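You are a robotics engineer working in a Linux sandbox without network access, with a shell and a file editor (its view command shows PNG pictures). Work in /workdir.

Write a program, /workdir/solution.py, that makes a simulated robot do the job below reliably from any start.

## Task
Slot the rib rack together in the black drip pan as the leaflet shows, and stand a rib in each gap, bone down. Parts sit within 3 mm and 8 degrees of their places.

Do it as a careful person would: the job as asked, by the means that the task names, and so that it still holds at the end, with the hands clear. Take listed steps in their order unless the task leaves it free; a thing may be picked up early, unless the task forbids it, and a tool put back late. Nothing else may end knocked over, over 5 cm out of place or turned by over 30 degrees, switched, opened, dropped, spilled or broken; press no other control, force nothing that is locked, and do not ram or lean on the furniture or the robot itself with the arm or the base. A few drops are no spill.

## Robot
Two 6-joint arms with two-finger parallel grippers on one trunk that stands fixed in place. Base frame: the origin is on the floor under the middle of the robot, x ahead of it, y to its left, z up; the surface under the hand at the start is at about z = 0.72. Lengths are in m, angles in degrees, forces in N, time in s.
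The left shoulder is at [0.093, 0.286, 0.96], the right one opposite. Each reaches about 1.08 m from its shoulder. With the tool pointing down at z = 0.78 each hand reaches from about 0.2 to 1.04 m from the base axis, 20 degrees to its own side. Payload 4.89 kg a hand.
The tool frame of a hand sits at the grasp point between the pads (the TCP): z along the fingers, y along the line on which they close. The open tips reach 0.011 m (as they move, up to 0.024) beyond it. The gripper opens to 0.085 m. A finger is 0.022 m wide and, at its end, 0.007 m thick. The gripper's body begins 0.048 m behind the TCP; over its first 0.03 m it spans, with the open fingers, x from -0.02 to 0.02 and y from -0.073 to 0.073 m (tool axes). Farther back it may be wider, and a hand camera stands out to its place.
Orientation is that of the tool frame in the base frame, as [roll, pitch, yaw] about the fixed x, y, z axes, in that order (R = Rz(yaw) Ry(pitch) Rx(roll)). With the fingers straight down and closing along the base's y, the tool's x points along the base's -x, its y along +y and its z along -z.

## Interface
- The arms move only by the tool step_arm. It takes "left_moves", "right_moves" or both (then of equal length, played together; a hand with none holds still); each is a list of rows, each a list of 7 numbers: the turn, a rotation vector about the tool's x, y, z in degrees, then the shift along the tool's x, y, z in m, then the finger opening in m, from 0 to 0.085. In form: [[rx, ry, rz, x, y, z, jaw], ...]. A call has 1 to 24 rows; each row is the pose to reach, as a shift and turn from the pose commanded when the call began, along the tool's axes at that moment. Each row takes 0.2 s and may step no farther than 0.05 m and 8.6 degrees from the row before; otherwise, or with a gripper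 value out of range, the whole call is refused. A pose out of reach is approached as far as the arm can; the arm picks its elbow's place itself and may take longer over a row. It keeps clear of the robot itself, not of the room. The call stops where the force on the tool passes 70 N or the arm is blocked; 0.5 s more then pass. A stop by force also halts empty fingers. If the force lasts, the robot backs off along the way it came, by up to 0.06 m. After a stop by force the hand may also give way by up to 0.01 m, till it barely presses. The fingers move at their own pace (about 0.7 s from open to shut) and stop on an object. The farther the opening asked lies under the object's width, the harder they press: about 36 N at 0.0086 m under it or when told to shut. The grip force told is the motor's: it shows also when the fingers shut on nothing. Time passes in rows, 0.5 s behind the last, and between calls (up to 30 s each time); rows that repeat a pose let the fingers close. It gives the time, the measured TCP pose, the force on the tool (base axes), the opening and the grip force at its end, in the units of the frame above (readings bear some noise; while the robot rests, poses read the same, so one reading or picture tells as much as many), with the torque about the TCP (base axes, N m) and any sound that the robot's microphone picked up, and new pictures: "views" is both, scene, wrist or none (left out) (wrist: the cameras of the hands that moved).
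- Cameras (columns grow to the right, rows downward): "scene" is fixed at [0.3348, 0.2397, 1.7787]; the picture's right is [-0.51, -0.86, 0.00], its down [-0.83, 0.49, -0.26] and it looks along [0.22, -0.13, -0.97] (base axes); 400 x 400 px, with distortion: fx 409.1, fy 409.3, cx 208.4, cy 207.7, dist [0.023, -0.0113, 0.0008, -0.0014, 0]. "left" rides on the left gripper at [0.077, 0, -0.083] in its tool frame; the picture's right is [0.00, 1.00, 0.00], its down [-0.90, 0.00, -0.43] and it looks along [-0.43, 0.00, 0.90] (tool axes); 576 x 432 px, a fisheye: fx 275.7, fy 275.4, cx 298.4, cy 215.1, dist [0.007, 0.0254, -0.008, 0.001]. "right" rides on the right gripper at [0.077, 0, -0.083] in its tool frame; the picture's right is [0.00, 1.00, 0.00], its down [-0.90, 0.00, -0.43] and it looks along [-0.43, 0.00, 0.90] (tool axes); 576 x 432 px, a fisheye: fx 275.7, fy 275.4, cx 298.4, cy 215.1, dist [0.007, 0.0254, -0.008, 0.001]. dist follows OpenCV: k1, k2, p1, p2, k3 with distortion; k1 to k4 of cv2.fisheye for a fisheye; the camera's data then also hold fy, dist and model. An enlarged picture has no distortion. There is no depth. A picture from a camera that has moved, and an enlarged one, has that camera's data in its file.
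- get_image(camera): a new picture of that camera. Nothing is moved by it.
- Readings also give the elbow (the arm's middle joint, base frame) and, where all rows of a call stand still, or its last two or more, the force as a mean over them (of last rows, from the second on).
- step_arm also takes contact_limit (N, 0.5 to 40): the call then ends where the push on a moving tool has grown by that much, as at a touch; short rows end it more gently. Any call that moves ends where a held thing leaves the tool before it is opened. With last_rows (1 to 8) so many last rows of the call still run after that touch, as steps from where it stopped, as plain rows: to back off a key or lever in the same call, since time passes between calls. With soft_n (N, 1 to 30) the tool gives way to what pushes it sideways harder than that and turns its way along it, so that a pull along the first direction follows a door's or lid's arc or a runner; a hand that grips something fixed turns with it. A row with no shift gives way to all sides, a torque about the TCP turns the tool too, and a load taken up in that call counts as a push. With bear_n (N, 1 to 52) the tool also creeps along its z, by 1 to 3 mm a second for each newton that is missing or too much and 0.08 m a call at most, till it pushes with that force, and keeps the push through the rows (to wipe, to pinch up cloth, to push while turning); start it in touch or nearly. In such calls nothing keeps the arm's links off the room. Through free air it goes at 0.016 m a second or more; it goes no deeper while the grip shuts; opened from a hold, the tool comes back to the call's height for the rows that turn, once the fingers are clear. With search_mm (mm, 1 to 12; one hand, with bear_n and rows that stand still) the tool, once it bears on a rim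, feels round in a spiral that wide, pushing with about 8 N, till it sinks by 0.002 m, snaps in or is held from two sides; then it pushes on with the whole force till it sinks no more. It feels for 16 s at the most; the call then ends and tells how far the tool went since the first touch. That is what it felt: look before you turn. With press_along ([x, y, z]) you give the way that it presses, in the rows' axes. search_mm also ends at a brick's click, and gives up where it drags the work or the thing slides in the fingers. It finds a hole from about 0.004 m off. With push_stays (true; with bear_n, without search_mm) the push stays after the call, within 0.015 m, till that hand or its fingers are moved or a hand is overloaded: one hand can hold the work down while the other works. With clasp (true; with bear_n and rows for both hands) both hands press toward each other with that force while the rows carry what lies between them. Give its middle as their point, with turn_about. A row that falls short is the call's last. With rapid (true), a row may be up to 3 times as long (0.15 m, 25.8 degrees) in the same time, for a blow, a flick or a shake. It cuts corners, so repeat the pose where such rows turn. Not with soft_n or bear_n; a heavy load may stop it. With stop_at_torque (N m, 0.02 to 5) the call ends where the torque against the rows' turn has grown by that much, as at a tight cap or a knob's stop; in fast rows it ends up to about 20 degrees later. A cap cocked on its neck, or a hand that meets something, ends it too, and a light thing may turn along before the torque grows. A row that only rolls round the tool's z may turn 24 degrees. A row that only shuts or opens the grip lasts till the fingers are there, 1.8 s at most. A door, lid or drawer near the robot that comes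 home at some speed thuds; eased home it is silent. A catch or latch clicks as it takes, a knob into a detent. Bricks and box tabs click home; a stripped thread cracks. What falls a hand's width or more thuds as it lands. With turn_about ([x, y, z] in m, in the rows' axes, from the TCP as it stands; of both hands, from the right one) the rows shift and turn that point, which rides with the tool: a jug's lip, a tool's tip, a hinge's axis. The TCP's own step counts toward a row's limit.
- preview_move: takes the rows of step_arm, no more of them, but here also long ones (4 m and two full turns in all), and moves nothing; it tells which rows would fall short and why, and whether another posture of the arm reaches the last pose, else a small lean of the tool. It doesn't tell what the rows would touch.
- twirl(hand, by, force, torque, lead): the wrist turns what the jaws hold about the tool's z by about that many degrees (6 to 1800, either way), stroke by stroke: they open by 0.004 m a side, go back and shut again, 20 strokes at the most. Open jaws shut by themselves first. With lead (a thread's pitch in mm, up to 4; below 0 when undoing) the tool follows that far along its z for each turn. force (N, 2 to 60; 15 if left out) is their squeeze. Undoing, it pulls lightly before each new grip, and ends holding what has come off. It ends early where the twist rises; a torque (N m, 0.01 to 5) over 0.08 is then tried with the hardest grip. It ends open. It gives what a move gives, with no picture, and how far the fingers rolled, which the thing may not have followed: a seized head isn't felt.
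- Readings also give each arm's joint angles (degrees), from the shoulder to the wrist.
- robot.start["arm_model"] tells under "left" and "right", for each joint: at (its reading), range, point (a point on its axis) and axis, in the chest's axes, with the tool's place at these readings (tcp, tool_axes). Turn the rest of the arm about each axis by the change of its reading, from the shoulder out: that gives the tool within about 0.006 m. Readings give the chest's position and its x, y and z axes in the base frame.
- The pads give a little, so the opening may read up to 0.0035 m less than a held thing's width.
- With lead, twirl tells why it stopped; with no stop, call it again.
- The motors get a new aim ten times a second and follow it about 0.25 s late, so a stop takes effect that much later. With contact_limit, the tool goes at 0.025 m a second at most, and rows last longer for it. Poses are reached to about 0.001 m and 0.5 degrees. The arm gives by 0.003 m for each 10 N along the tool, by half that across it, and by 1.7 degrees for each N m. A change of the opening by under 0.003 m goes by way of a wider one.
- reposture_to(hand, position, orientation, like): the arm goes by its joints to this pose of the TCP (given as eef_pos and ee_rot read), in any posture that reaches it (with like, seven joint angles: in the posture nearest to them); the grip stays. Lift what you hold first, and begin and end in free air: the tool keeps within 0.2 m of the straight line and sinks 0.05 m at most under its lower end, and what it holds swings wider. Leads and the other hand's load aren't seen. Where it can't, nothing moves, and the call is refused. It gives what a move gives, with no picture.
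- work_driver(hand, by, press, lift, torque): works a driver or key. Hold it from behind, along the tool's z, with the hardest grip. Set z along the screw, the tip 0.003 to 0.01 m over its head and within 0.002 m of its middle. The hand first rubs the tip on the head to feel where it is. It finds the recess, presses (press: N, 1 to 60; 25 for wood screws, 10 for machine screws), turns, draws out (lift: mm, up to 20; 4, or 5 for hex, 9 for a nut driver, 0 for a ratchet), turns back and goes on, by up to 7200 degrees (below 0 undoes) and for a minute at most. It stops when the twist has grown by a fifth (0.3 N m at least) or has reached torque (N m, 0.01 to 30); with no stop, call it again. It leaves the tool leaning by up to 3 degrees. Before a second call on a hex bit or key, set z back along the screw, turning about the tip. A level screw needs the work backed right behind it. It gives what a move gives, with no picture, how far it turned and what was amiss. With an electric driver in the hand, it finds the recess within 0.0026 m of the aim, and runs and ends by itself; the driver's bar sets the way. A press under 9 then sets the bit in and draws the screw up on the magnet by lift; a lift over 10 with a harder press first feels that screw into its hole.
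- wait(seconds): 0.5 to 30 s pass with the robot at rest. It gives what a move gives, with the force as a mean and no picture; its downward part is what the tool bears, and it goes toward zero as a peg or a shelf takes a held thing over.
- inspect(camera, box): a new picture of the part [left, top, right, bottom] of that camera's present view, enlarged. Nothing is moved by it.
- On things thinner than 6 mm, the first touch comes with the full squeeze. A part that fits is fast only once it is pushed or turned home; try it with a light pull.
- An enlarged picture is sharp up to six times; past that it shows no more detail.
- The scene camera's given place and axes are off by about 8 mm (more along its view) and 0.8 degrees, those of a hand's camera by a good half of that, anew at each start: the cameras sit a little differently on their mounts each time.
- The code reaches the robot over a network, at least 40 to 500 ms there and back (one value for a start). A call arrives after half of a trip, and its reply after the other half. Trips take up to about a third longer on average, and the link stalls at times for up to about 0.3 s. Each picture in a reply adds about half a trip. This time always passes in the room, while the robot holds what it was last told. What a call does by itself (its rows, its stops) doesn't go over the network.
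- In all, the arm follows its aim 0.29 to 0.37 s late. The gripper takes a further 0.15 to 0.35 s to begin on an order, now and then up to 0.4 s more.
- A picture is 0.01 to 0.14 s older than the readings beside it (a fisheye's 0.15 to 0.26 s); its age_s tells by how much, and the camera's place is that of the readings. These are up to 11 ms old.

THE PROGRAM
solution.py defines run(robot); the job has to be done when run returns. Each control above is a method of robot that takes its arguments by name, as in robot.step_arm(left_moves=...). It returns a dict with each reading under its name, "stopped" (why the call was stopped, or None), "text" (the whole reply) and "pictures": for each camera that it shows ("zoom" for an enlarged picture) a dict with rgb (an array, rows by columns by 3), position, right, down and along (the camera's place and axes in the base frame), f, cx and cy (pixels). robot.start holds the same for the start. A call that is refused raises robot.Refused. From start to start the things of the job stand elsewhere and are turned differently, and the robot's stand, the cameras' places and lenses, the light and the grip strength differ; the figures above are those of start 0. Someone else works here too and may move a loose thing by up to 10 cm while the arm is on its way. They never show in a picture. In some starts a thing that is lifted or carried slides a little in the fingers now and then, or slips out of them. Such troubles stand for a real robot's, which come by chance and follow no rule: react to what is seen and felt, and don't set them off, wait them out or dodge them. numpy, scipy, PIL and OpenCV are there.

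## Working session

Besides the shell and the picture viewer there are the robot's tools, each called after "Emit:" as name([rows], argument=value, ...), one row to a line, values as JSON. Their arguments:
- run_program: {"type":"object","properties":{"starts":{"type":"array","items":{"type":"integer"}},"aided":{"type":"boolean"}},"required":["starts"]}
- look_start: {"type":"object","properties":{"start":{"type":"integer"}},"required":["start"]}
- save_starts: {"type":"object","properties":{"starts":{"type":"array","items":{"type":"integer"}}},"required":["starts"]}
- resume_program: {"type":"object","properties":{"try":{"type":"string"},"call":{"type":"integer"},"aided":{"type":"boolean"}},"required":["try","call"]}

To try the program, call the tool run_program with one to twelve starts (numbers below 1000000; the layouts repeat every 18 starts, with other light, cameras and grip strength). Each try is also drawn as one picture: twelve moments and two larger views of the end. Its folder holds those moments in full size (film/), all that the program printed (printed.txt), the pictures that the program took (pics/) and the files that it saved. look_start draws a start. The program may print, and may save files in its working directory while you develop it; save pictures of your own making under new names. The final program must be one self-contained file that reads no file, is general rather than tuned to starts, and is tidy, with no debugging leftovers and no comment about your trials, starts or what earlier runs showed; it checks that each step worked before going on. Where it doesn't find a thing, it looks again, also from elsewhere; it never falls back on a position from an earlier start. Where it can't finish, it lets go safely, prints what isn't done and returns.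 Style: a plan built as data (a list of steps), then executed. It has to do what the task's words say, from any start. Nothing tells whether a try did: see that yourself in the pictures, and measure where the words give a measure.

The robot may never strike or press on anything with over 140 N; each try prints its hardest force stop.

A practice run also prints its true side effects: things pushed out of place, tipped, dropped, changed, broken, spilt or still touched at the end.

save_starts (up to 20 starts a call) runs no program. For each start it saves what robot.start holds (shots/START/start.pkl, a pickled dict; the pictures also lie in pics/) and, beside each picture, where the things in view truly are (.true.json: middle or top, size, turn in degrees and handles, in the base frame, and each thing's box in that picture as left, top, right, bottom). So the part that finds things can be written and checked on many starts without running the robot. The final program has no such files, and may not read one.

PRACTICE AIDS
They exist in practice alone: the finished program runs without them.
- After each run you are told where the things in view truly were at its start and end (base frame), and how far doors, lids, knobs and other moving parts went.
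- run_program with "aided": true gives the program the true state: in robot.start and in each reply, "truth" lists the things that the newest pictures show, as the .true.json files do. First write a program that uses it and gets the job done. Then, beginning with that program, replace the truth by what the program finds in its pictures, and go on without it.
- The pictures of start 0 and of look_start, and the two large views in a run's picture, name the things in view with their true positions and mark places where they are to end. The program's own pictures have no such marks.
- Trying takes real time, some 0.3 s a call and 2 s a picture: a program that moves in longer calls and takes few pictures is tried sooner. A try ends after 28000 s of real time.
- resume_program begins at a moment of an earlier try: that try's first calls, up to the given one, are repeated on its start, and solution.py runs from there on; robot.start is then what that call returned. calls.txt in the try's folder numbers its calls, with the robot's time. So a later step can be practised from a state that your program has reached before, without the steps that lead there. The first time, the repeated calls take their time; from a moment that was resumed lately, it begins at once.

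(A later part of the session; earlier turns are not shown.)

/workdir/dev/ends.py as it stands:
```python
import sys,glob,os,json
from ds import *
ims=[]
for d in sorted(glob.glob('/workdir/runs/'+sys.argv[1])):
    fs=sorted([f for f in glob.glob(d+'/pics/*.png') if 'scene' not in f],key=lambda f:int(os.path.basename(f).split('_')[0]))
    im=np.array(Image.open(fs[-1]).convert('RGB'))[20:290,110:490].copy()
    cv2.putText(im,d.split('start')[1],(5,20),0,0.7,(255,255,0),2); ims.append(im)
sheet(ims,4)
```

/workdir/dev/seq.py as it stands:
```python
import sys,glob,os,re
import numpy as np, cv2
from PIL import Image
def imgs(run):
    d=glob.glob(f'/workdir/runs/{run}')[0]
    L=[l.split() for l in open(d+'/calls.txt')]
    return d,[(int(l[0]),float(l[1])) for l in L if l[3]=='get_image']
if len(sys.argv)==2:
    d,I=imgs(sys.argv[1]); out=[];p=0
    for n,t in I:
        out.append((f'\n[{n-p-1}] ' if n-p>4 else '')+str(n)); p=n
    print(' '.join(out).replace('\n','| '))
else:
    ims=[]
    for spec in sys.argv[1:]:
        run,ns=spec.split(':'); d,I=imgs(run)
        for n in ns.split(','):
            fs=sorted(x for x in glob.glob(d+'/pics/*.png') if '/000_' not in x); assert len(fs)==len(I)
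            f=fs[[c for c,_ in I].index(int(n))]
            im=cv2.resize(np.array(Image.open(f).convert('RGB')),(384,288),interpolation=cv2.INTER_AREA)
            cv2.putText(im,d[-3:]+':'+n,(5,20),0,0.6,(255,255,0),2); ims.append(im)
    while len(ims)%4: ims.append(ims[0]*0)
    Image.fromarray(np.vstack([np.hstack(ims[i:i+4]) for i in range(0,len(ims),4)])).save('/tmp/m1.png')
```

View /tmp/m1.png

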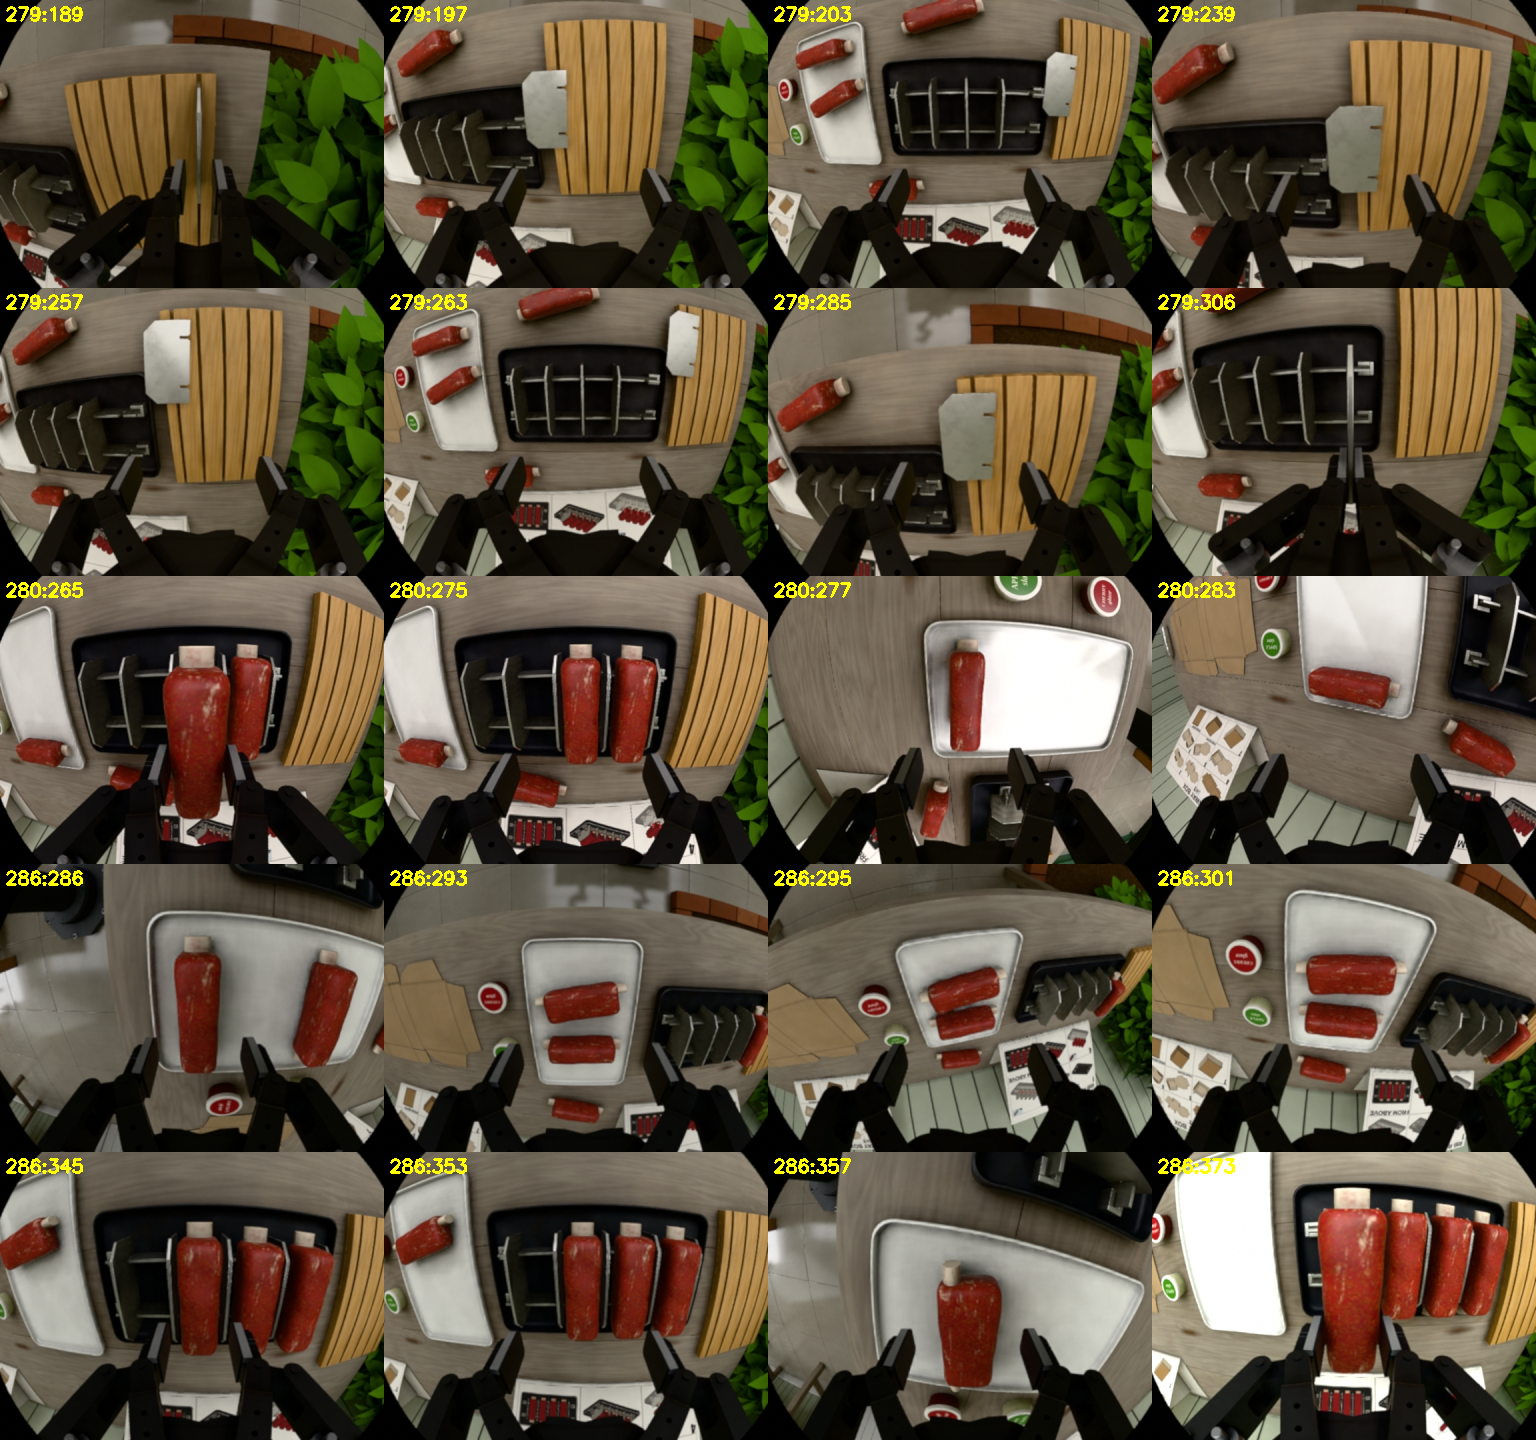

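Emit:
run_program(starts=[291,292,293,294,295,296,297,298,299,300,301,302])

```text
start 291: the program ran to its end; ended at 583 s after 335 calls; force stops 0; side effects: none; picture: runs/047_start291/film.png
truly, at the start (base frame, m): long slotted rail middle [0.804, 0.147, 0.746], turned 3.0 degrees; long slotted rail middle [0.802, 0.182, 0.746], turned 3.0 degrees; divider plate middle [0.724, 0.213, 0.76], turned 3.0 degrees; divider plate middle [0.876, 0.221, 0.76], turned 3.0 degrees; divider plate middle [0.722, 0.248, 0.76], turned 3.0 degrees; divider plate middle [0.874, 0.256, 0.76], turned 3.0 degrees; divider plate middle [0.72, 0.283, 0.76], turned 3.0 degrees; rubbed beef rib middle [0.616, -0.351, 0.75], turned -87.0 degrees; rubbed beef rib middle [0.686, -0.35, 0.75], turned -92.0 degrees; rubbed beef rib middle [0.756, -0.349, 0.75], turned -88.0 degrees; rubbed beef rib middle [0.826, -0.348, 0.75], turned -91.0 degrees; grooved plate stand middle [0.8, 0.217, 0.73], turned -87.0 degrees; white rib tray middle [0.721, -0.35, 0.727], turned -89.0 degrees; black drip pan middle [0.76, -0.057, 0.732], turned -90.0 degrees; glaze cup middle [0.68, -0.496, 0.735], turned -90.0 degrees; slaw cup middle [0.8, -0.496, 0.735], turned -90.0 degrees
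truly, at the end (base frame, m): long slotted rail middle [0.794, -0.056, 0.742], turned -90.0 degrees; long slotted rail middle [0.723, -0.056, 0.742], turned -90.0 degrees; divider plate middle [0.758, -0.166, 0.762], turned 0.0 degrees; divider plate middle [0.759, -0.111, 0.762], turned 0.0 degrees; divider plate middle [0.758, -0.056, 0.762], turned 0.0 degrees; divider plate middle [0.759, 0.054, 0.762], turned 0.0 degrees; divider plate middle [0.759, 0.0, 0.762], turned 0.0 degrees; rubbed beef rib middle [0.759, 0.027, 0.786], turned 0.0 degrees; rubbed beef rib middle [0.758, -0.083, 0.786], turned 180.0 degrees; rubbed beef rib middle [0.759, -0.027, 0.786], turned 0.0 degrees; rubbed beef rib middle [0.758, -0.138, 0.786], turned 180.0 degrees; glaze cup middle [0.68, -0.496, 0.735], turned -90.0 degrees; brown takeaway box left lid wing middle [0.627, -0.693, 0.721], turned to 0.0 degrees (shut 90.0, open 0.0)
truly, parts that move: brown takeaway box lid flap turns from 90 (shut) to 0 (open) degrees: 0 at the start, 0 to 0 on the way, 0 at the end; brown takeaway box left lid wing turns from 90 (shut) to 0 (open) degrees: 0 at the start, 0 to 0 on the way, 0 at the end

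start 292: the program ran to its end; ended at 633 s after 352 calls; force stops 0; side effects: none; picture: runs/047_start292/film.png
truly, at the start (base frame, m): long slotted rail middle [0.711, 0.153, 0.746], turned -3.0 degrees; long slotted rail middle [0.713, 0.188, 0.746], turned -3.0 degrees; divider plate middle [0.639, 0.227, 0.76], turned -3.0 degrees; divider plate middle [0.791, 0.218, 0.76], turned -3.0 degrees; divider plate middle [0.641, 0.262, 0.76], turned -3.0 degrees; divider plate middle [0.793, 0.253, 0.76], turned -3.0 degrees; divider plate middle [0.643, 0.297, 0.76], turned -3.0 degrees; rubbed beef rib middle [0.605, -0.036, 0.746], turned 85.0 degrees; rubbed beef rib middle [0.951, -0.276, 0.746], turned 131.0 degrees; rubbed beef rib middle [0.783, -0.352, 0.75], turned -87.0 degrees; rubbed beef rib middle [0.853, -0.35, 0.75], turned -90.0 degrees; grooved plate stand middle [0.715, 0.223, 0.73], turned -93.0 degrees; black drip pan middle [0.76, -0.057, 0.732], turned -90.0 degrees; white rib tray middle [0.748, -0.353, 0.727], turned -88.0 degrees; glaze cup middle [0.68, -0.496, 0.735], turned -90.0 degrees
truly, at the end (base frame, m): long slotted rail middle [0.794, -0.051, 0.742], turned -88.0 degrees; long slotted rail middle [0.723, -0.054, 0.742], turned -88.0 degrees; divider plate middle [0.762, -0.162, 0.762], turned 2.0 degrees; divider plate middle [0.76, -0.108, 0.762], turned 2.0 degrees; divider plate middle [0.759, -0.053, 0.762], turned 2.0 degrees; divider plate middle [0.756, 0.002, 0.762], turned 2.0 degrees; divider plate middle [0.755, 0.057, 0.762], turned 2.0 degrees; rubbed beef rib middle [0.756, 0.032, 0.786], turned 2.0 degrees; rubbed beef rib middle [0.762, -0.134, 0.786], turned -178.0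 degrees; rubbed beef rib middle [0.758, -0.025, 0.786], turned 2.0 degrees; rubbed beef rib middle [0.759, -0.079, 0.786], turned -178.0 degrees; glaze cup middle [0.68, -0.496, 0.735], turned -90.0 degrees; brown takeaway box left lid wing middle [0.627, -0.693, 0.721], turned to 0.0 degrees (shut 90.0, open 0.0)
truly, parts that move: brown takeaway box lid flap turns from 90 (shut) to 0 (open) degrees: 0 at the start, 0 to 0 on the way, 0 at the end; brown takeaway box left lid wing turns from 90 (shut) to 0 (open) degrees: 0 at the start, 0 to 0 on the way, 0 at the end

start 293: the program ran to its end; ended at 567 s after 323 calls; force stops 0; side effects: none; picture: runs/047_start293/film.png
truly, at the start (base frame, m): long slotted rail middle [0.754, 0.141, 0.746], turned 1.0 degrees; long slotted rail middle [0.753, 0.176, 0.746], turned 1.0 degrees; divider plate middle [0.677, 0.21, 0.76], turned 1.0 degrees; divider plate middle [0.829, 0.213, 0.76], turned 1.0 degrees; divider plate middle [0.676, 0.245, 0.76], turned 1.0 degrees; divider plate middle [0.828, 0.248, 0.76], turned 1.0 degrees; divider plate middle [0.675, 0.28, 0.76], turned 1.0 degrees; rubbed beef rib middle [0.668, -0.338, 0.75], turned -85.0 degrees; rubbed beef rib middle [1.002, -0.261, 0.746], turned 125.0 degrees; rubbed beef rib middle [0.772, -0.349, 0.75], turned -87.0 degrees; rubbed beef rib middle [0.842, -0.346, 0.75], turned -90.0 degrees; white rib tray middle [0.737, -0.35, 0.727], turned -88.0 degrees; glaze cup middle [0.68, -0.496, 0.735], turned -90.0 degrees; grooved plate stand middle [0.753, 0.211, 0.73], turned -89.0 degrees; slaw cup middle [0.8, -0.496, 0.735], turned -90.0 degrees; black drip pan middle [0.76, -0.057, 0.732], turned -90.0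 degrees
truly, at the end (base frame, m): long slotted rail middle [0.796, -0.058, 0.742], turned -90.0 degrees; long slotted rail middle [0.726, -0.058, 0.742], turned -90.0 degrees; divider plate middle [0.761, -0.168, 0.762], turned 0.0 degrees; divider plate middle [0.761, -0.112, 0.762], turned 0.0 degrees; divider plate middle [0.761, -0.058, 0.762], turned 0.0 degrees; divider plate middle [0.76, -0.003, 0.762], turned 0.0 degrees; divider plate middle [0.76, 0.052, 0.762], turned 0.0 degrees; rubbed beef rib middle [0.761, 0.025, 0.786], turned 0.0 degrees; rubbed beef rib middle [0.76, -0.14, 0.786], turned 180.0 degrees; rubbed beef rib middle [0.761, -0.03, 0.786], turned 0.0 degrees; rubbed beef rib middle [0.761, -0.085, 0.786], turned -180.0 degrees; glaze cup middle [0.68, -0.496, 0.735], turned -90.0 degrees; brown takeaway box left lid wing middle [0.627, -0.693, 0.721], turned to 0.0 degrees (shut 90.0, open 0.0)
truly, parts that move: brown takeaway box lid flap turns from 90 (shut) to 0 (open) degrees: 0 at the start, 0 to 0 on the way, 0 at the end; brown takeaway box left lid wing turns from 90 (shut) to 0 (open) degrees: 0 at the start, 0 to 0 on the way, 0 at the end

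start 294: the program ran to its end; ended at 562 s after 314 calls; force stops 0; side effects: none; picture: runs/047_start294/film.png
truly, at the start (base frame, m): long slotted rail middle [0.734, 0.185, 0.746], turned 2.0 degrees; long slotted rail middle [0.733, 0.22, 0.746], turned 2.0 degrees; divider plate middle [0.655, 0.252, 0.76], turned 2.0 degrees; divider plate middle [0.807, 0.258, 0.76], turned 2.0 degrees; divider plate middle [0.654, 0.287, 0.76], turned 2.0 degrees; divider plate middle [0.806, 0.293, 0.76], turned 2.0 degrees; divider plate middle [0.653, 0.322, 0.76], turned 2.0 degrees; rubbed beef rib middle [0.617, -0.289, 0.75], turned -87.0 degrees; rubbed beef rib middle [0.687, -0.288, 0.75], turned -92.0 degrees; rubbed beef rib middle [0.757, -0.287, 0.75], turned -88.0 degrees; rubbed beef rib middle [0.944, -0.115, 0.746], turned 68.0 degrees; white rib tray middle [0.722, -0.288, 0.727], turned -89.0 degrees; grooved plate stand middle [0.731, 0.255, 0.73], turned -88.0 degrees; black drip pan middle [0.76, -0.007, 0.732], turned -90.0 degrees; glaze cup middle [0.68, -0.446, 0.735], turned -90.0 degrees
truly, at the end (base frame, m): long slotted rail middle [0.795, -0.006, 0.742], turned 90.0 degrees; long slotted rail middle [0.725, -0.006, 0.742], turned 90.0 degrees; divider plate middle [0.761, -0.117, 0.762], turned 0.0 degrees; divider plate middle [0.76, -0.061, 0.762], turned 0.0 degrees; divider plate middle [0.76, -0.007, 0.762], turned 0.0 degrees; divider plate middle [0.76, 0.048, 0.762], turned 0.0 degrees; divider plate middle [0.761, 0.104, 0.762], turned 0.0 degrees; rubbed beef rib middle [0.76, 0.075, 0.786], turned 0.0 degrees; rubbed beef rib middle [0.761, -0.035, 0.786], turned 179.0 degrees; rubbed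 beef rib middle [0.759, 0.021, 0.786], turned 0.0 degrees; rubbed beef rib middle [0.761, -0.089, 0.786], turned 0.0 degrees; brown takeaway box left lid wing middle [0.627, -0.643, 0.721], turned to 0.0 degrees (shut 90.0, open 0.0); glaze cup middle [0.68, -0.446, 0.735], turned -90.0 degrees; brown takeaway box left back ear middle [0.617, -0.755, 0.721], turned to 0.0 degrees (shut 90.0, open 0.0)
truly, parts that move: brown takeaway box lid flap turns from 90 (shut) to 0 (open) degrees: 0 at the start, 0 to 0 on the way, 0 at the end; brown takeaway box left lid wing turns from 90 (shut) to 0 (open) degrees: 0 at the start, 0 to 0 on the way, 0 at the end; brown takeaway box left back ear turns from 90 (shut) to 0 (open) degrees: 0 at the start, 0 to 0 on the way, 0 at the end

start 295: the program ran to its end; ended at 681 s after 320 calls; force stops 0; side effects: none; picture: runs/047_start295/film.png
truly, at the start (base frame, m): long slotted rail middle [0.713, 0.29, 0.746], turned 1.0 degrees; long slotted rail middle [0.713, 0.325, 0.746], turned 1.0 degrees; divider plate middle [0.636, 0.359, 0.76], turned 1.0 degrees; divider plate middle [0.788, 0.362, 0.76], turned 1.0 degrees; divider plate middle [0.635, 0.394, 0.76], turned 1.0 degrees; divider plate middle [0.787, 0.397, 0.76], turned 1.0 degrees; divider plate middle [0.635, 0.429, 0.76], turned 1.0 degrees; rubbed beef rib middle [0.677, -0.202, 0.75], turned -87.0 degrees; rubbed beef rib middle [0.747, -0.201, 0.75], turned -92.0 degrees; rubbed beef rib middle [0.817, -0.2, 0.75], turned -88.0 degrees; rubbed beef rib middle [0.911, -0.208, 0.75], turned -85.0 degrees; black drip pan middle [0.76, 0.093, 0.732], turned -90.0 degrees; white rib tray middle [0.782, -0.201, 0.727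], turned -89.0 degrees; grooved plate stand middle [0.712, 0.36, 0.73], turned -89.0 degrees; glaze cup middle [0.68, -0.346, 0.735], turned -90.0 degrees; slaw cup middle [0.8, -0.346, 0.735], turned -90.0 degrees
truly, at the end (base frame, m): long slotted rail middle [0.794, 0.093, 0.742], turned -90.0 degrees; long slotted rail middle [0.724, 0.093, 0.742], turned 90.0 degrees; divider plate middle [0.76, -0.017, 0.762], turned 0.0 degrees; divider plate middle [0.759, 0.038, 0.762], turned 0.0 degrees; divider plate middle [0.759, 0.093, 0.762], turned 0.0 degrees; divider plate middle [0.759, 0.148, 0.762], turned 0.0 degrees; divider plate middle [0.759, 0.203, 0.762], turned 0.0 degrees; rubbed beef rib middle [0.759, 0.176, 0.786], turned 0.0 degrees; rubbed beef rib middle [0.759, 0.01, 0.786], turned -180.0 degrees; rubbed beef rib middle [0.759, 0.066, 0.786], turned 0.0 degrees; rubbed beef rib middle [0.759, 0.122, 0.786], turned 0.0 degrees; brown takeaway box left lid wing middle [0.627, -0.543, 0.721], turned to 0.0 degrees (shut 90.0, open 0.0); brown takeaway box left back ear middle [0.617, -0.655, 0.721], turned to 0.0 degrees (shut 90.0, open 0.0); brown takeaway box left side middle [0.617, -0.768, 0.721], turned to 0.0 degrees (shut 90.0, open 0.0)
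truly, parts that move: brown takeaway box lid flap turns from 90 (shut) to 0 (open) degrees: 0 at the start, 0 to 0 on the way, 0 at the end; brown takeaway box left lid wing turns from 90 (shut) to 0 (open) degrees: 0 at the start, 0 to 0 on the way, 0 at the end; brown takeaway box left back ear turns from 90 (shut) to 0 (open) degrees: 0 at the start, 0 to 0 on the way, 0 at the end; brown takeaway box left side turns from 90 (shut) to 0 (open) degrees: 0 at the start, 0 to 0 on the way, 0 at the end; brown takeaway box lid turns from 90 (shut) to 0 (open) degrees: 0 at the start, 0 to 0 on the way, 0 at the end; brown takeaway box right lid wing turns from 90 (shut) to 0 (open) degrees: 0 at the start, 0 to 0 on the way, 0 at the end

start 296: the program ran to its end; ended at 657 s after 351 calls; force stops 0; side effects: none; picture: runs/047_start296/film.png
truly, at the start (base frame, m): long slotted rail middle [0.711, 0.203, 0.746], turned 0.0 degrees; long slotted rail middle [0.71, 0.238, 0.746], turned 0.0 degrees; divider plate middle [0.634, 0.273, 0.76], turned 0.0 degrees; divider plate middle [0.786, 0.273, 0.76], turned 0.0 degrees; divider plate middle [0.634, 0.308, 0.76], turned 0.0 degrees; divider plate middle [0.786, 0.308, 0.76], turned 0.0 degrees; divider plate middle [0.634, 0.343, 0.76], turned 0.0 degrees; rubbed beef rib middle [0.61, -0.293, 0.75], turned -89.0 degrees; rubbed beef rib middle [0.68, -0.294, 0.75], turned -94.0 degrees; rubbed beef rib middle [0.75, -0.296, 0.75], turned -90.0 degrees; rubbed beef rib middle [0.922, -0.288, 0.746], turned -100.0 degrees; white rib tray middle [0.715, -0.295, 0.727], turned -91.0 degrees; grooved plate stand middle [0.71, 0.273, 0.73], turned -90.0 degrees; glaze cup middle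 [0.68, -0.446, 0.735], turned -90.0 degrees; black drip pan middle [0.76, -0.007, 0.732], turned -90.0 degrees; slaw cup middle [0.8, -0.446, 0.735], turned -90.0 degrees
truly, at the end (base frame, m): long slotted rail middle [0.795, -0.007, 0.742], turned 90.0 degrees; long slotted rail middle [0.725, -0.006, 0.742], turned 90.0 degrees; divider plate middle [0.76, -0.117, 0.762], turned 0.0 degrees; divider plate middle [0.76, -0.061, 0.762], turned 0.0 degrees; divider plate middle [0.76, -0.006, 0.762], turned -1.0 degrees; divider plate middle [0.759, 0.104, 0.762], turned 0.0 degrees; divider plate middle [0.76, 0.048, 0.762], turned 0.0 degrees; rubbed beef rib middle [0.759, -0.034, 0.786], turned 0.0 degrees; rubbed beef rib middle [0.76, 0.021, 0.786], turned 180.0 degrees; rubbed beef rib middle [0.76, -0.09, 0.786], turned 1.0 degrees; rubbed beef rib middle [0.76, 0.075, 0.786], turned 180.0 degrees; brown takeaway box left lid wing middle [0.627, -0.643, 0.721], turned to 0.0 degrees (shut 90.0, open 0.0); glaze cup middle [0.68, -0.446, 0.735], turned -90.0 degrees; brown takeaway box left back ear middle [0.617, -0.755, 0.721], turned to 0.0 degrees (shut 90.0, open 0.0)
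truly, parts that move: brown takeaway box lid flap turns from 90 (shut) to 0 (open) degrees: 0 at the start, 0 to 0 on the way, 0 at the end; brown takeaway box left lid wing turns from 90 (shut) to 0 (open) degrees: 0 at the start, 0 to 0 on the way, 0 at the end; brown takeaway box left back ear turns from 90 (shut) to 0 (open) degrees: 0 at the start, 0 to 0 on the way, 0 at the end; brown takeaway box lid turns from 90 (shut) to 0 (open) degrees: 0 at the start, 0 to 0 on the way, 0 at the end

start 297: the program ran to its end; ended at 580 s after 335 calls; force stops 0; side effects: none; picture: runs/047_start297/film.png
truly, at the start (base frame, m): long slotted rail middle [0.722, -0.011, 0.746], turned 2.0 degrees; long slotted rail middle [0.721, 0.024, 0.746], turned 2.0 degrees; divider plate middle [0.643, 0.055, 0.76], turned 2.0 degrees; divider plate middle [0.795, 0.062, 0.76], turned 2.0 degrees; divider plate middle [0.642, 0.09, 0.76], turned 2.0 degrees; divider plate middle [0.794, 0.097, 0.76], turned 2.0 degrees; divider plate middle [0.64, 0.125, 0.76], turned 2.0 degrees; rubbed beef rib middle [0.626, -0.498, 0.75], turned -87.0 degrees; rubbed beef rib middle [0.589, -0.25, 0.746], turned -76.0 degrees; rubbed beef rib middle [0.721, -0.477, 0.75], turned -72.0 degrees; rubbed beef rib middle [0.946, -0.381, 0.746], turned 96.0 degrees; grooved plate stand middle [0.719, 0.059, 0.73], turned -88.0 degrees; black drip pan middle [0.76, -0.207, 0.732], turned -90.0 degrees; white rib tray middle [0.731, -0.497, 0.727], turned -89.0 degrees
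truly, at the end (base frame, m): long slotted rail middle [0.795, -0.207, 0.742], turned -90.0 degrees; long slotted rail middle [0.725, -0.207, 0.742], turned 90.0 degrees; divider plate middle [0.76, -0.317, 0.762], turned 0.0 degrees; divider plate middle [0.76, -0.262, 0.762], turned 0.0 degrees; divider plate middle [0.76, -0.207, 0.762], turned 0.0 degrees; divider plate middle [0.76, -0.152, 0.762], turned 0.0 degrees; divider plate middle [0.76, -0.096, 0.762], turned 0.0 degrees; rubbed beef rib middle [0.76, -0.289, 0.786], turned 0.0 degrees; rubbed beef rib middle [0.761, -0.179, 0.786], turned 0.0 degrees; rubbed beef rib middle [0.76, -0.124, 0.786], turned 0.0 degrees; rubbed beef rib middle [0.76, -0.235, 0.786], turned -180.0 degrees; glaze cup middle [0.68, -0.646, 0.735], turned -90.0 degrees
truly, parts that move: brown takeaway box lid flap turns from 90 (shut) to 0 (open) degrees: 0 at the start, 0 to 0 on the way, 0 at the end; brown takeaway box left lid wing turns from 90 (shut) to 0 (open) degrees: 0 at the start, 0 to 0 on the way, 0 at the end

start 298: the program ran to its end; ended at 633 s after 376 calls; force stops 0; side effects: none; picture: runs/047_start298/film.png
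truly, at the start (base frame, m): long slotted rail middle [0.743, 0.249, 0.746], turned -3.0 degrees; long slotted rail middle [0.745, 0.284, 0.746], turned -3.0 degrees; divider plate middle [0.671, 0.323, 0.76], turned -3.0 degrees; divider plate middle [0.823, 0.315, 0.76], turned -3.0 degrees; divider plate middle [0.673, 0.358, 0.76], turned -3.0 degrees; divider plate middle [0.825, 0.35, 0.76], turned -3.0 degrees; divider plate middle [0.675, 0.393, 0.76], turned -3.0 degrees; rubbed beef rib middle [0.649, -0.249, 0.75], turned -88.0 degrees; rubbed beef rib middle [0.923, -0.029, 0.746], turned -106.0 degrees; rubbed beef rib middle [0.789, -0.25, 0.75], turned -89.0 degrees; rubbed beef rib middle [0.859, -0.25, 0.75], turned -92.0 degrees; black drip pan middle [0.76, 0.043, 0.732], turned -90.0 degrees; white rib tray middle [0.754, -0.249, 0.727], turned -90.0 degrees; glaze cup middle [0.68, -0.396, 0.735], turned -90.0 degrees; grooved plate stand middle [0.747, 0.319, 0.73], turned -93.0 degrees; slaw cup middle [0.8, -0.396, 0.735], turned -90.0 degrees
truly, at the end (base frame, m): long slotted rail middle [0.795, 0.043, 0.742], turned 90.0 degrees; long slotted rail middle [0.725, 0.043, 0.742], turned -90.0 degrees; divider plate middle [0.759, -0.067, 0.762], turned 0.0 degrees; divider plate middle [0.759, 0.098, 0.762], turned 0.0 degrees; divider plate middle [0.76, -0.012, 0.762], turned 0.0 degrees; divider plate middle [0.76, 0.153, 0.762], turned 0.0 degrees; divider plate middle [0.759, 0.043, 0.762], turned 0.0 degrees; rubbed beef rib middle [0.759, 0.126, 0.786], turned 0.0 degrees; rubbed beef rib middle [0.76, -0.039, 0.786], turned -180.0 degrees; rubbed beef rib middle [0.76, 0.016, 0.786], turned 0.0 degrees; rubbed beef rib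 middle [0.759, 0.071, 0.786], turned -180.0 degrees; brown takeaway box left lid wing middle [0.627, -0.593, 0.721], turned to 0.0 degrees (shut 90.0, open 0.0); brown takeaway box left back ear middle [0.617, -0.705, 0.721], turned to 0.0 degrees (shut 90.0, open 0.0); glaze cup middle [0.68, -0.396, 0.735], turned -90.0 degrees
truly, parts that move: brown takeaway box lid flap turns from 90 (shut) to 0 (open) degrees: 0 at the start, 0 to 0 on the way, 0 at the end; brown takeaway box left lid wing turns from 90 (shut) to 0 (open) degrees: 0 at the start, 0 to 0 on the way, 0 at the end; brown takeaway box left back ear turns from 90 (shut) to 0 (open) degrees: 0 at the start, 0 to 0 on the way, 0 at the end

start 299: the program ran to its end; ended at 587 s after 318 calls; force stops 0; side effects: none; picture: runs/047_start299/film.png
truly, at the start (base frame, m): long slotted rail middle [0.81, 0.09, 0.746], turned -3.0 degrees; long slotted rail middle [0.812, 0.125, 0.746], turned -3.0 degrees; divider plate middle [0.738, 0.164, 0.76], turned -3.0 degrees; divider plate middle [0.89, 0.156, 0.76], turned -3.0 degrees; divider plate middle [0.74, 0.199, 0.76], turned -3.0 degrees; divider plate middle [0.891, 0.191, 0.76], turned -3.0 degrees; divider plate middle [0.742, 0.234, 0.76], turned -3.0 degrees; rubbed beef rib middle [0.618, -0.386, 0.75], turned -89.0 degrees; rubbed beef rib middle [0.931, -0.172, 0.746], turned -91.0 degrees; rubbed beef rib middle [0.719, -0.401, 0.75], turned 59.0 degrees; rubbed beef rib middle [0.848, -0.406, 0.75], turned 91.0 degrees; white rib tray middle [0.723, -0.389, 0.727], turned -91.0 degrees; glaze cup middle [0.68, -0.546, 0.735], turned -90.0 degrees; slaw cup middle [0.8, -0.546, 0.735], turned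 -90.0 degrees; grooved plate stand middle [0.814, 0.16, 0.73], turned -93.0 degrees; brown takeaway box lid flap middle [0.74, -0.643, 0.721], turned to 0.0 degrees (shut 90.0, open 0.0)
truly, at the end (base frame, m): long slotted rail middle [0.795, -0.107, 0.742], turned -90.0 degrees; long slotted rail middle [0.725, -0.107, 0.742], turned -90.0 degrees; divider plate middle [0.76, -0.217, 0.762], turned 0.0 degrees; divider plate middle [0.76, -0.162, 0.762], turned 0.0 degrees; divider plate middle [0.76, -0.107, 0.762], turned 0.0 degrees; divider plate middle [0.76, -0.052, 0.762], turned 0.0 degrees; divider plate middle [0.759, 0.003, 0.762], turned 0.0 degrees; rubbed beef rib middle [0.76, -0.135, 0.786], turned 0.0 degrees; rubbed beef rib middle [0.76, -0.19, 0.786], turned -179.0 degrees; rubbed beef rib middle [0.759, -0.025, 0.786], turned 0.0 degrees; rubbed beef rib middle [0.76, -0.08, 0.786], turned 180.0 degrees; glaze cup middle [0.68, -0.546, 0.735], turned -90.0 degrees; brown takeaway box left lid wing middle [0.627, -0.743, 0.721], turned to 0.0 degrees (shut 90.0, open 0.0)
truly, parts that move: brown takeaway box lid flap turns from 90 (shut) to 0 (open) degrees: 0 at the start, 0 to 0 on the way, 0 at the end; brown takeaway box left lid wing turns from 90 (shut) to 0 (open) degrees: 0 at the start, 0 to 0 on the way, 0 at the end; brown takeaway box lid turns from 90 (shut) to 0 (open) degrees: 0 at the start, 0 to 0 on the way, 0 at the end

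start 300: the program ran to its end; ended at 775 s after 435 calls; force stops 0; side effects: none; picture: runs/047_start300/film.png
truly, at the start (base frame, m): long slotted rail middle [0.812, 0.207, 0.746], turned -2.0 degrees; long slotted rail middle [0.813, 0.242, 0.746], turned -2.0 degrees; divider plate middle [0.738, 0.279, 0.76], turned -2.0 degrees; divider plate middle [0.89, 0.274, 0.76], turned -2.0 degrees; divider plate middle [0.739, 0.314, 0.76], turned -2.0 degrees; divider plate middle [0.891, 0.309, 0.76], turned -2.0 degrees; divider plate middle [0.74, 0.349, 0.76], turned -2.0 degrees; rubbed beef rib middle [0.645, -0.292, 0.75], turned -88.0 degrees; rubbed beef rib middle [0.73, -0.286, 0.75], turned 99.0 degrees; rubbed beef rib middle [0.943, -0.175, 0.746], turned -2.0 degrees; rubbed beef rib middle [0.855, -0.292, 0.75], turned -92.0 degrees; white rib tray middle [0.75, -0.292, 0.727], turned -90.0 degrees; glaze cup middle [0.68, -0.446, 0.735], turned -90.0 degrees; grooved plate stand middle [0.814, 0.277, 0.73], turned -92.0 degrees; black drip pan middle [0.76, -0.007, 0.732], turned -90.0 degrees; slaw cup middle [0.8, -0.446, 0.735], turned -90.0 degrees
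truly, at the end (base frame, m): long slotted rail middle [0.794, -0.007, 0.742], turned -90.0 degrees; long slotted rail middle [0.724, -0.006, 0.742], turned 90.0 degrees; divider plate middle [0.759, -0.117, 0.762], turned -1.0 degrees; divider plate middle [0.759, 0.049, 0.762], turned 0.0 degrees; divider plate middle [0.759, -0.061, 0.762], turned 0.0 degrees; divider plate middle [0.759, 0.104, 0.762], turned 0.0 degrees; divider plate middle [0.759, -0.007, 0.762], turned 0.0 degrees; rubbed beef rib middle [0.76, 0.022, 0.786], turned 0.0 degrees; rubbed beef rib middle [0.761, 0.076, 0.786], turned 180.0 degrees; rubbed beef rib middle [0.759, -0.088, 0.786], turned 0.0 degrees; rubbed beef rib middle [0.76, -0.034, 0.786], turned 180.0 degrees; brown takeaway box left lid wing middle [0.627, -0.643, 0.721], turned to 0.0 degrees (shut 90.0, open 0.0); glaze cup middle [0.68, -0.446, 0.735], turned -90.0 degrees; brown takeaway box left back ear middle [0.617, -0.755, 0.721], turned to 0.0 degrees (shut 90.0, open 0.0)
truly, parts that move: brown takeaway box lid flap turns from 90 (shut) to 0 (open) degrees: 0 at the start, 0 to 0 on the way, 0 at the end; brown takeaway box left lid wing turns from 90 (shut) to 0 (open) degrees: 0 at the start, 0 to 0 on the way, 0 at the end; brown takeaway box left back ear turns from 90 (shut) to 0 (open) degrees: 0 at the start, 0 to 0 on the way, 0 at the end

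start 301: the program ran to its end; ended at 499 s after 314 calls; force stops 0; side effects: none; picture: runs/047_start301/film.png
truly, at the start (base frame, m): long slotted rail middle [0.766, 0.103, 0.746], turned 8.0 degrees; long slotted rail middle [0.761, 0.137, 0.746], turned 8.0 degrees; divider plate middle [0.681, 0.161, 0.76], turned 8.0 degrees; divider plate middle [0.831, 0.183, 0.76], turned 8.0 degrees; divider plate middle [0.676, 0.196, 0.76], turned 8.0 degrees; divider plate middle [0.826, 0.218, 0.76], turned 8.0 degrees; divider plate middle [0.671, 0.23, 0.76], turned 8.0 degrees; rubbed beef rib middle [0.614, -0.406, 0.75], turned -87.0 degrees; rubbed beef rib middle [0.684, -0.404, 0.75], turned -92.0 degrees; rubbed beef rib middle [0.754, -0.403, 0.75], turned -88.0 degrees; rubbed beef rib middle [0.824, -0.401, 0.75], turned -91.0 degrees; black drip pan middle [0.71, -0.107, 0.732], turned -90.0 degrees; grooved plate stand middle [0.756, 0.172, 0.73], turned -82.0 degrees; white rib tray middle [0.719, -0.404, 0.727], turned -89.0 degrees
truly, at the end (base frame, m): long slotted rail middle [0.745, -0.108, 0.742], turned -90.0 degrees; long slotted rail middle [0.675, -0.108, 0.742], turned 90.0 degrees; divider plate middle [0.71, -0.218, 0.762], turned 0.0 degrees; divider plate middle [0.71, -0.163, 0.762], turned 0.0 degrees; divider plate middle [0.71, -0.108, 0.762], turned 0.0 degrees; divider plate middle [0.71, -0.053, 0.762], turned 0.0 degrees; divider plate middle [0.71, 0.002, 0.762], turned 0.0 degrees; rubbed beef rib middle [0.71, -0.025, 0.786], turned 0.0 degrees; rubbed beef rib middle [0.71, -0.134, 0.786], turned -180.0 degrees; rubbed beef rib middle [0.71, -0.079, 0.786], turned 0.0 degrees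; rubbed beef rib middle [0.71, -0.189, 0.786], turned 0.0 degrees; glaze cup middle [0.63, -0.546, 0.735], turned -90.0 degrees; brown takeaway box left lid wing middle [0.577, -0.743, 0.721], turned to 0.0 degrees (shut 90.0, open 0.0); brown takeaway box lid flap middle [0.69, -0.643, 0.721], turned to 0.0 degrees (shut 90.0, open 0.0)
truly, parts that move: brown takeaway box lid flap turns from 90 (shut) to 0 (open) degrees: 0 at the start, 0 to 0 on the way, 0 at the end; brown takeaway box left lid wing turns from 90 (shut) to 0 (open) degrees: 0 at the start, 0 to 0 on the way, 0 at the end; brown takeaway box lid turns from 90 (shut) to 0 (open) degrees: 0 at the start, 0 to 0 on the way, 0 at the end

start 302: the program ran to its end; ended at 693 s after 388 calls; force stops 0; side effects: none; picture: runs/047_start302/film.png
truly, at the start (base frame, m): long slotted rail middle [0.706, 0.202, 0.746], turned -4.0 degrees; long slotted rail middle [0.709, 0.237, 0.746], turned -4.0 degrees; divider plate middle [0.635, 0.277, 0.76], turned -4.0 degrees; divider plate middle [0.787, 0.266, 0.76], turned -4.0 degrees; divider plate middle [0.638, 0.312, 0.76], turned -4.0 degrees; divider plate middle [0.79, 0.301, 0.76], turned -4.0 degrees; divider plate middle [0.641, 0.347, 0.76], turned -4.0 degrees; rubbed beef rib middle [0.627, -0.296, 0.75], turned -88.0 degrees; rubbed beef rib middle [0.77, -0.302, 0.75], turned 23.0 degrees; rubbed beef rib middle [0.929, 0.049, 0.746], turned 73.0 degrees; rubbed beef rib middle [0.959, -0.281, 0.746], turned 109.0 degrees; white rib tray middle [0.732, -0.296, 0.727], turned -90.0 degrees; grooved plate stand middle [0.711, 0.271, 0.73], turned -94.0 degrees; glaze cup middle [0.68, -0.446, 0.735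], turned -90.0 degrees; black drip pan middle [0.76, -0.007, 0.732], turned -90.0 degrees; slaw cup middle [0.8, -0.446, 0.735], turned -90.0 degrees
truly, at the end (base frame, m): long slotted rail middle [0.795, -0.007, 0.742], turned 90.0 degrees; long slotted rail middle [0.725, -0.007, 0.742], turned 90.0 degrees; divider plate middle [0.76, -0.117, 0.762], turned 1.0 degrees; divider plate middle [0.76, -0.062, 0.762], turned 0.0 degrees; divider plate middle [0.76, -0.007, 0.762], turned 0.0 degrees; divider plate middle [0.76, 0.103, 0.762], turned 0.0 degrees; divider plate middle [0.76, 0.048, 0.762], turned 0.0 degrees; rubbed beef rib middle [0.76, 0.021, 0.786], turned -1.0 degrees; rubbed beef rib middle [0.76, 0.077, 0.786], turned 0.0 degrees; rubbed beef rib middle [0.76, -0.089, 0.786], turned 0.0 degrees; rubbed beef rib middle [0.761, -0.034, 0.786], turned 180.0 degrees; brown takeaway box left lid wing middle [0.627, -0.643, 0.721], turned to 0.0 degrees (shut 90.0, open 0.0); glaze cup middle [0.68, -0.446, 0.735], turned -90.0 degrees; brown takeaway box left back ear middle [0.617, -0.755, 0.721], turned to 0.0 degrees (shut 90.0, open 0.0)
truly, parts that move: brown takeaway box lid flap turns from 90 (shut) to 0 (open) degrees: 0 at the start, 0 to 0 on the way, 0 at the end; brown takeaway box left lid wing turns from 90 (shut) to 0 (open) degrees: 0 at the start, 0 to 0 on the way, 0 at the end; brown takeaway box left back ear turns from 90 (shut) to 0 (open) degrees: 0 at the start, 0 to 0 on the way, 0 at the end; brown takeaway box lid turns from 90 (shut) to 0 (open) degrees: 0 at the start, 0 to 0 on the way, 0 at the end; brown takeaway box right lid wing turns from 90 (shut) to 0 (open) degrees: 0 at the start, 0 to 0 on the way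, 0 at the end
```

```bash
cd /workdir; for d in runs/047_*; do echo -n "$(cat $d/printed.txt | wc -c) "; done; echo
python3 - <<'E'
import glob,re
for d in sorted(glob.glob('/workdir/runs/047_*')):
    L=[l.split() for l in open(d+'/calls.txt')]
    s=''.join('i' if l[3]=='get_image' else '.' for l in L)
    print(d[-3:],re.sub(r'\.{4,}',lambda m:f'({len(m.group())})',s).replace('i.i.i','T'))
E
cd dev; for s in 292 300 302; do echo $s; python3 seq.py "047_start$s"; done; python3 ends.py '047_*'
```

```text
0 0 0 0 0 0 0 0 0 0 0 0 
291 ..T.T..T.T.T.T(6)T.i(11)T(6)i(10)T(6)T(6)i(10)T(6)i(10)T(6)i(10)T(6)i(20)T.T..T.T.T(6)i(10)T.i.i(6)i(7)T(6)i(8)T(6)i(7)T(6)i(7)T.T...
292 ..T.T..T.T.T.T(6)i(10)T(7)T(6)i(10)T(6)i(10)T(6)i(10)T(6)i(11)T(6)i(10)T(6)i(10)T.T.i.i(6)T.i.i(6)i(7)T(6)i(8)T(6)i(8)T(6)i(7)T(8)T.T.i.i(7)T.T...
293 ..T.T..T.T.T.T(6)i(10)T(7)T(6)i(10)T(6)i(10)T(6)i(10)T(6)i(10)T(6)i(10)T(6)i(10)T.T.i.i(6)i(9)T(6)i(8)T(6)i(7)T(12)T.i.i(6)i(7)T.T...
294 ..T.T..T.T.T.T(6)i(10)T(6)i(11)T(6)i(10)T(6)i(10)T(5)T(6)i(10)T(6)i(10)T(6)i(10)T(5)T.T.T.i.i(6)i(7)T(6)i(7)T(6)i(7)T(6)i(7)T.T...
295 ..T.T..T.T.T.T(6)i(10)T(6)T(6)i(10)T(6)i(10)T(6)i(10)T(6)i(10)T(5)T(6)T.i(11)T(6)i(11)T.T..i.i(6)i(7)i..i.i(6)i(7)T(6)i(7)T(6)i(9)T.T...
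296 ..T.T..T.T.T.T(6)i(10)T(6)i(11)T(6)i(10)T(5)T(6)i(10)T(6)i(10)T(6)T(6)i(17)T..T(6)i(10)T.T.T.i.i(6)i(7)T(6)i(7)T(6)i(7)T(6)i(7)T.T.i.i(7)T.T...
297 ..T.T..T.T..T.T(6)T.i(10)T(6)i(10)T(6)i(10)T(6)i(10)T(6)i(10)T(6)i(10)T(6)i(10)T.T.T.i.i(6)i(7)T(6)i(7)T...T.i.i(6)i(8)T(6)i(7)T.T.i.i(7)T.T...
298 ..T.T..T.T.T.T(6)i(10)T(6)T(6)i(10)T(6)T(6)i(10)T(6)i(10)T(6)i(17)T.T(6)i(16)T.T(6)i(11)T.T.i.i(6)i(7)T(6)i(7)T(6)i(8)T(7)T(6)T.i(7)T.T.i.i(7)T.T...
299 ..T.T..T.T..T.T(6)T.i(11)T(6)i(10)T(6)i(11)T(6)i(10)T(6)i(11)T(6)i(10)T(6)i(10)T.T.T.i.i(6)i(9)T(6)i(8)T(6)i(7)T(7)T(6)i(7)T.T...
300 ..T.T..T.T.T.T(6)i(10)T(6)i(10)T(7)T(6)i(10)T(5)T(6)i(11)T(6)i(18)T(7)T..T(6)i(19)T.T.T.T.T(7)T.T(6)i(11)T.T.T.i.i(6)i(9)T(6)i(9)T(6)i(7)T(6)i(8)T.T.i.i(7)T(8)T.T...
301 ..T.T..T.T..T.T(6)i(11)T(6)i(10)T(6)i(10)T(6)i(11)T(6)i(10)T(6)i(10)T(6)i(10)T.i.i(6)i(9)T(6)i(8)T(6)i(9)T(6)i(8)T.T.i.i(9)T.T...
302 ..T.T..T.T.T.T(6)i(10)T(6)T(6)i(10)T(7)T(6)i(10)T(6)i(11)T(6)i(10)T(6)i(17)T..T(6)i(10)T.T.T..T..i.i(6)i(9)T(6)i(9)T(6)T.i(7)T(6)i(9)T(8)T.T.i.i(9)T.T...
292
3 5 7 9 11 13 16 18 20 22 24 26 28 30 32 34 36 38 | [6] 45 | [10] 56 58 60 | [7] 68 70 72 | [6] 79 | [10] 90 92 94 | [6] 101 | [10] 112 114 116 | [6] 123 | [10] 134 136 138 | [6] 145 | [11] 157 159 161 | [6] 168 | [10] 179 181 183 | [6] 190 | [10] 201 203 205 207 209 211 213 215 | [6] 222 224 226 228 230 | [6] 237 | [7] 245 247 249 | [6] 256 | [8] 265 267 269 | [6] 276 | [8] 285 287 289 | [6] 296 | [7] 304 306 308 | [8] 317 319 321 323 325 327 329 331 | [7] 339 341 343 345 347 349
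300
3 5 7 9 11 13 16 18 20 22 24 26 28 30 32 34 36 38 | [6] 45 | [10] 56 58 60 | [6] 67 | [10] 78 80 82 | [7] 90 92 94 | [6] 101 | [10] 112 114 116 | [5] 122 124 126 | [6] 133 | [11] 145 147 149 | [6] 156 | [18] 175 177 179 | [7] 187 189 191 194 196 198 | [6] 205 | [19] 225 227 229 231 233 235 237 239 241 243 245 247 249 251 253 | [7] 261 263 265 267 269 271 | [6] 278 | [11] 290 292 294 296 298 300 302 304 306 308 310 | [6] 317 | [9] 327 329 331 | [6] 338 | [9] 348 350 352 | [6] 359 | [7] 367 369 371 | [6] 378 | [8] 387 389 391 393 395 397 399 401 | [7] 409 411 413 | [8] 422 424 426 428 430 432
302
3 5 7 9 11 13 16 18 20 22 24 26 28 30 32 34 36 38 | [6] 45 | [10] 56 58 60 | [6] 67 69 71 | [6] 78 | [10] 89 91 93 | [7] 101 103 105 | [6] 112 | [10] 123 125 127 | [6] 134 | [11] 146 148 150 | [6] 157 | [10] 168 170 172 | [6] 179 | [17] 197 199 201 204 206 208 | [6] 215 | [10] 226 228 230 232 234 236 238 240 242 245 247 249 252 254 | [6] 261 | [9] 271 273 275 | [6] 282 | [9] 292 294 296 | [6] 303 305 307 309 | [7] 317 319 321 | [6] 328 | [9] 338 340 342 | [8] 351 353 355 357 359 361 363 365 | [9] 375 377 379 381 383 385
```

View /tmp/m1.png

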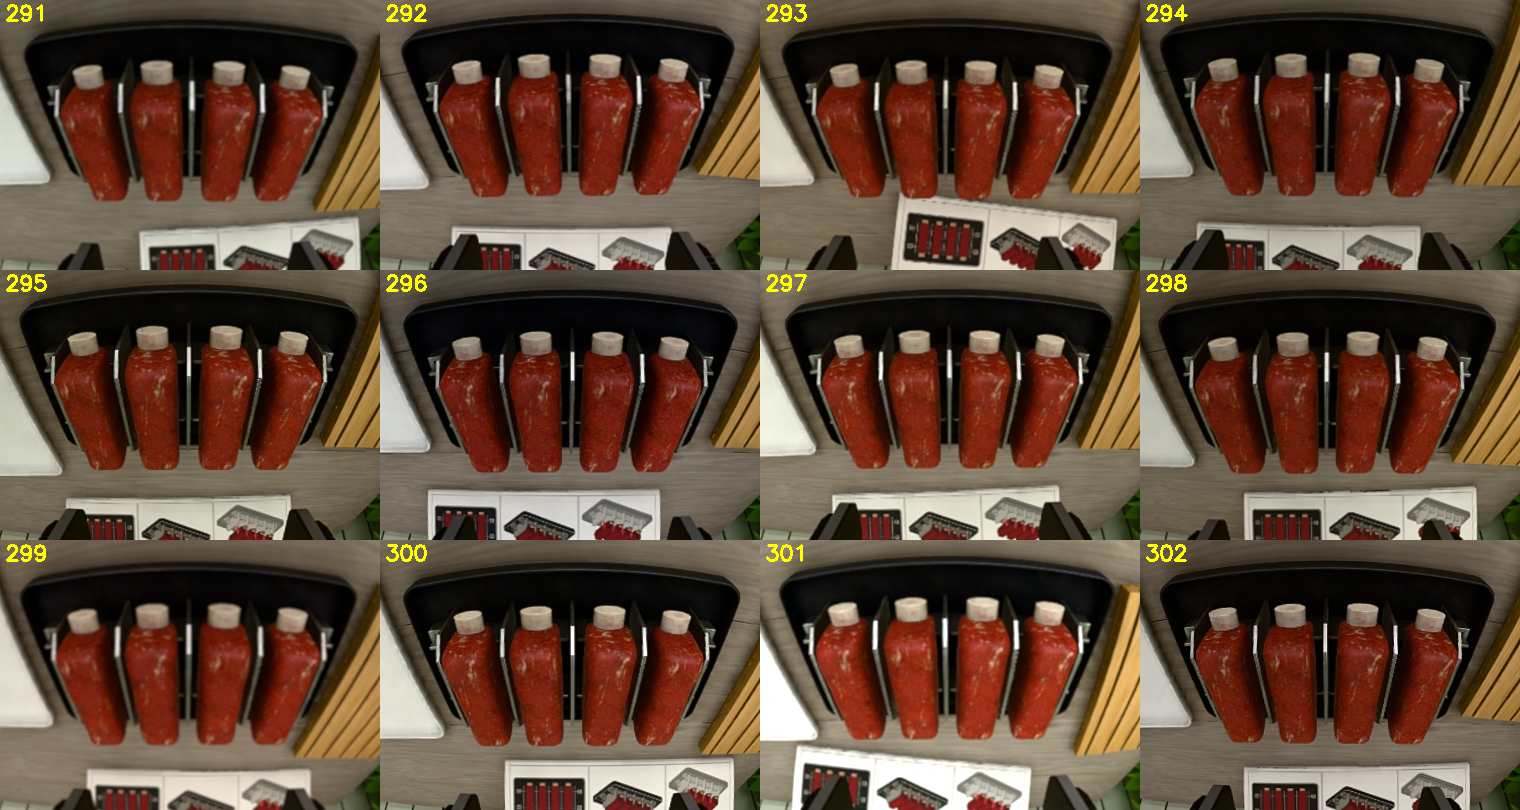

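```bash
cd /workdir/dev; for s in 291 297; do python3 seq.py "047_start$s"; done; python3 seq.py 047_start292:190,213,215,222,224,230,237,245 047_start300:205,225,231,237,243,253,261,269
```

```text
3 5 7 9 11 13 16 18 20 22 24 26 28 30 32 34 36 38 | [6] 45 47 49 51 | [11] 63 65 67 | [6] 74 | [10] 85 87 89 | [6] 96 98 100 | [6] 107 | [10] 118 120 122 | [6] 129 | [10] 140 142 144 | [6] 151 | [10] 162 164 166 | [6] 173 | [20] 194 196 198 200 202 204 207 209 211 213 215 217 219 221 223 | [6] 230 | [10] 241 243 245 247 249 | [6] 256 | [7] 264 266 268 | [6] 275 | [8] 284 286 288 | [6] 295 | [7] 303 305 307 | [6] 314 | [7] 322 324 326 328 330 332
3 5 7 9 11 13 16 18 20 22 24 26 29 31 33 35 37 39 | [6] 46 48 50 52 | [10] 63 65 67 | [6] 74 | [10] 85 87 89 | [6] 96 | [10] 107 109 111 | [6] 118 | [10] 129 131 133 | [6] 140 | [10] 151 153 155 | [6] 162 | [10] 173 175 177 | [6] 184 | [10] 195 197 199 201 203 205 207 209 211 213 215 | [6] 222 | [7] 230 232 234 | [6] 241 | [7] 249 251 253 257 259 261 263 265 | [6] 272 | [8] 281 283 285 | [6] 292 | [7] 300 302 304 306 308 310 312 314 | [7] 322 324 326 328 330 332
```

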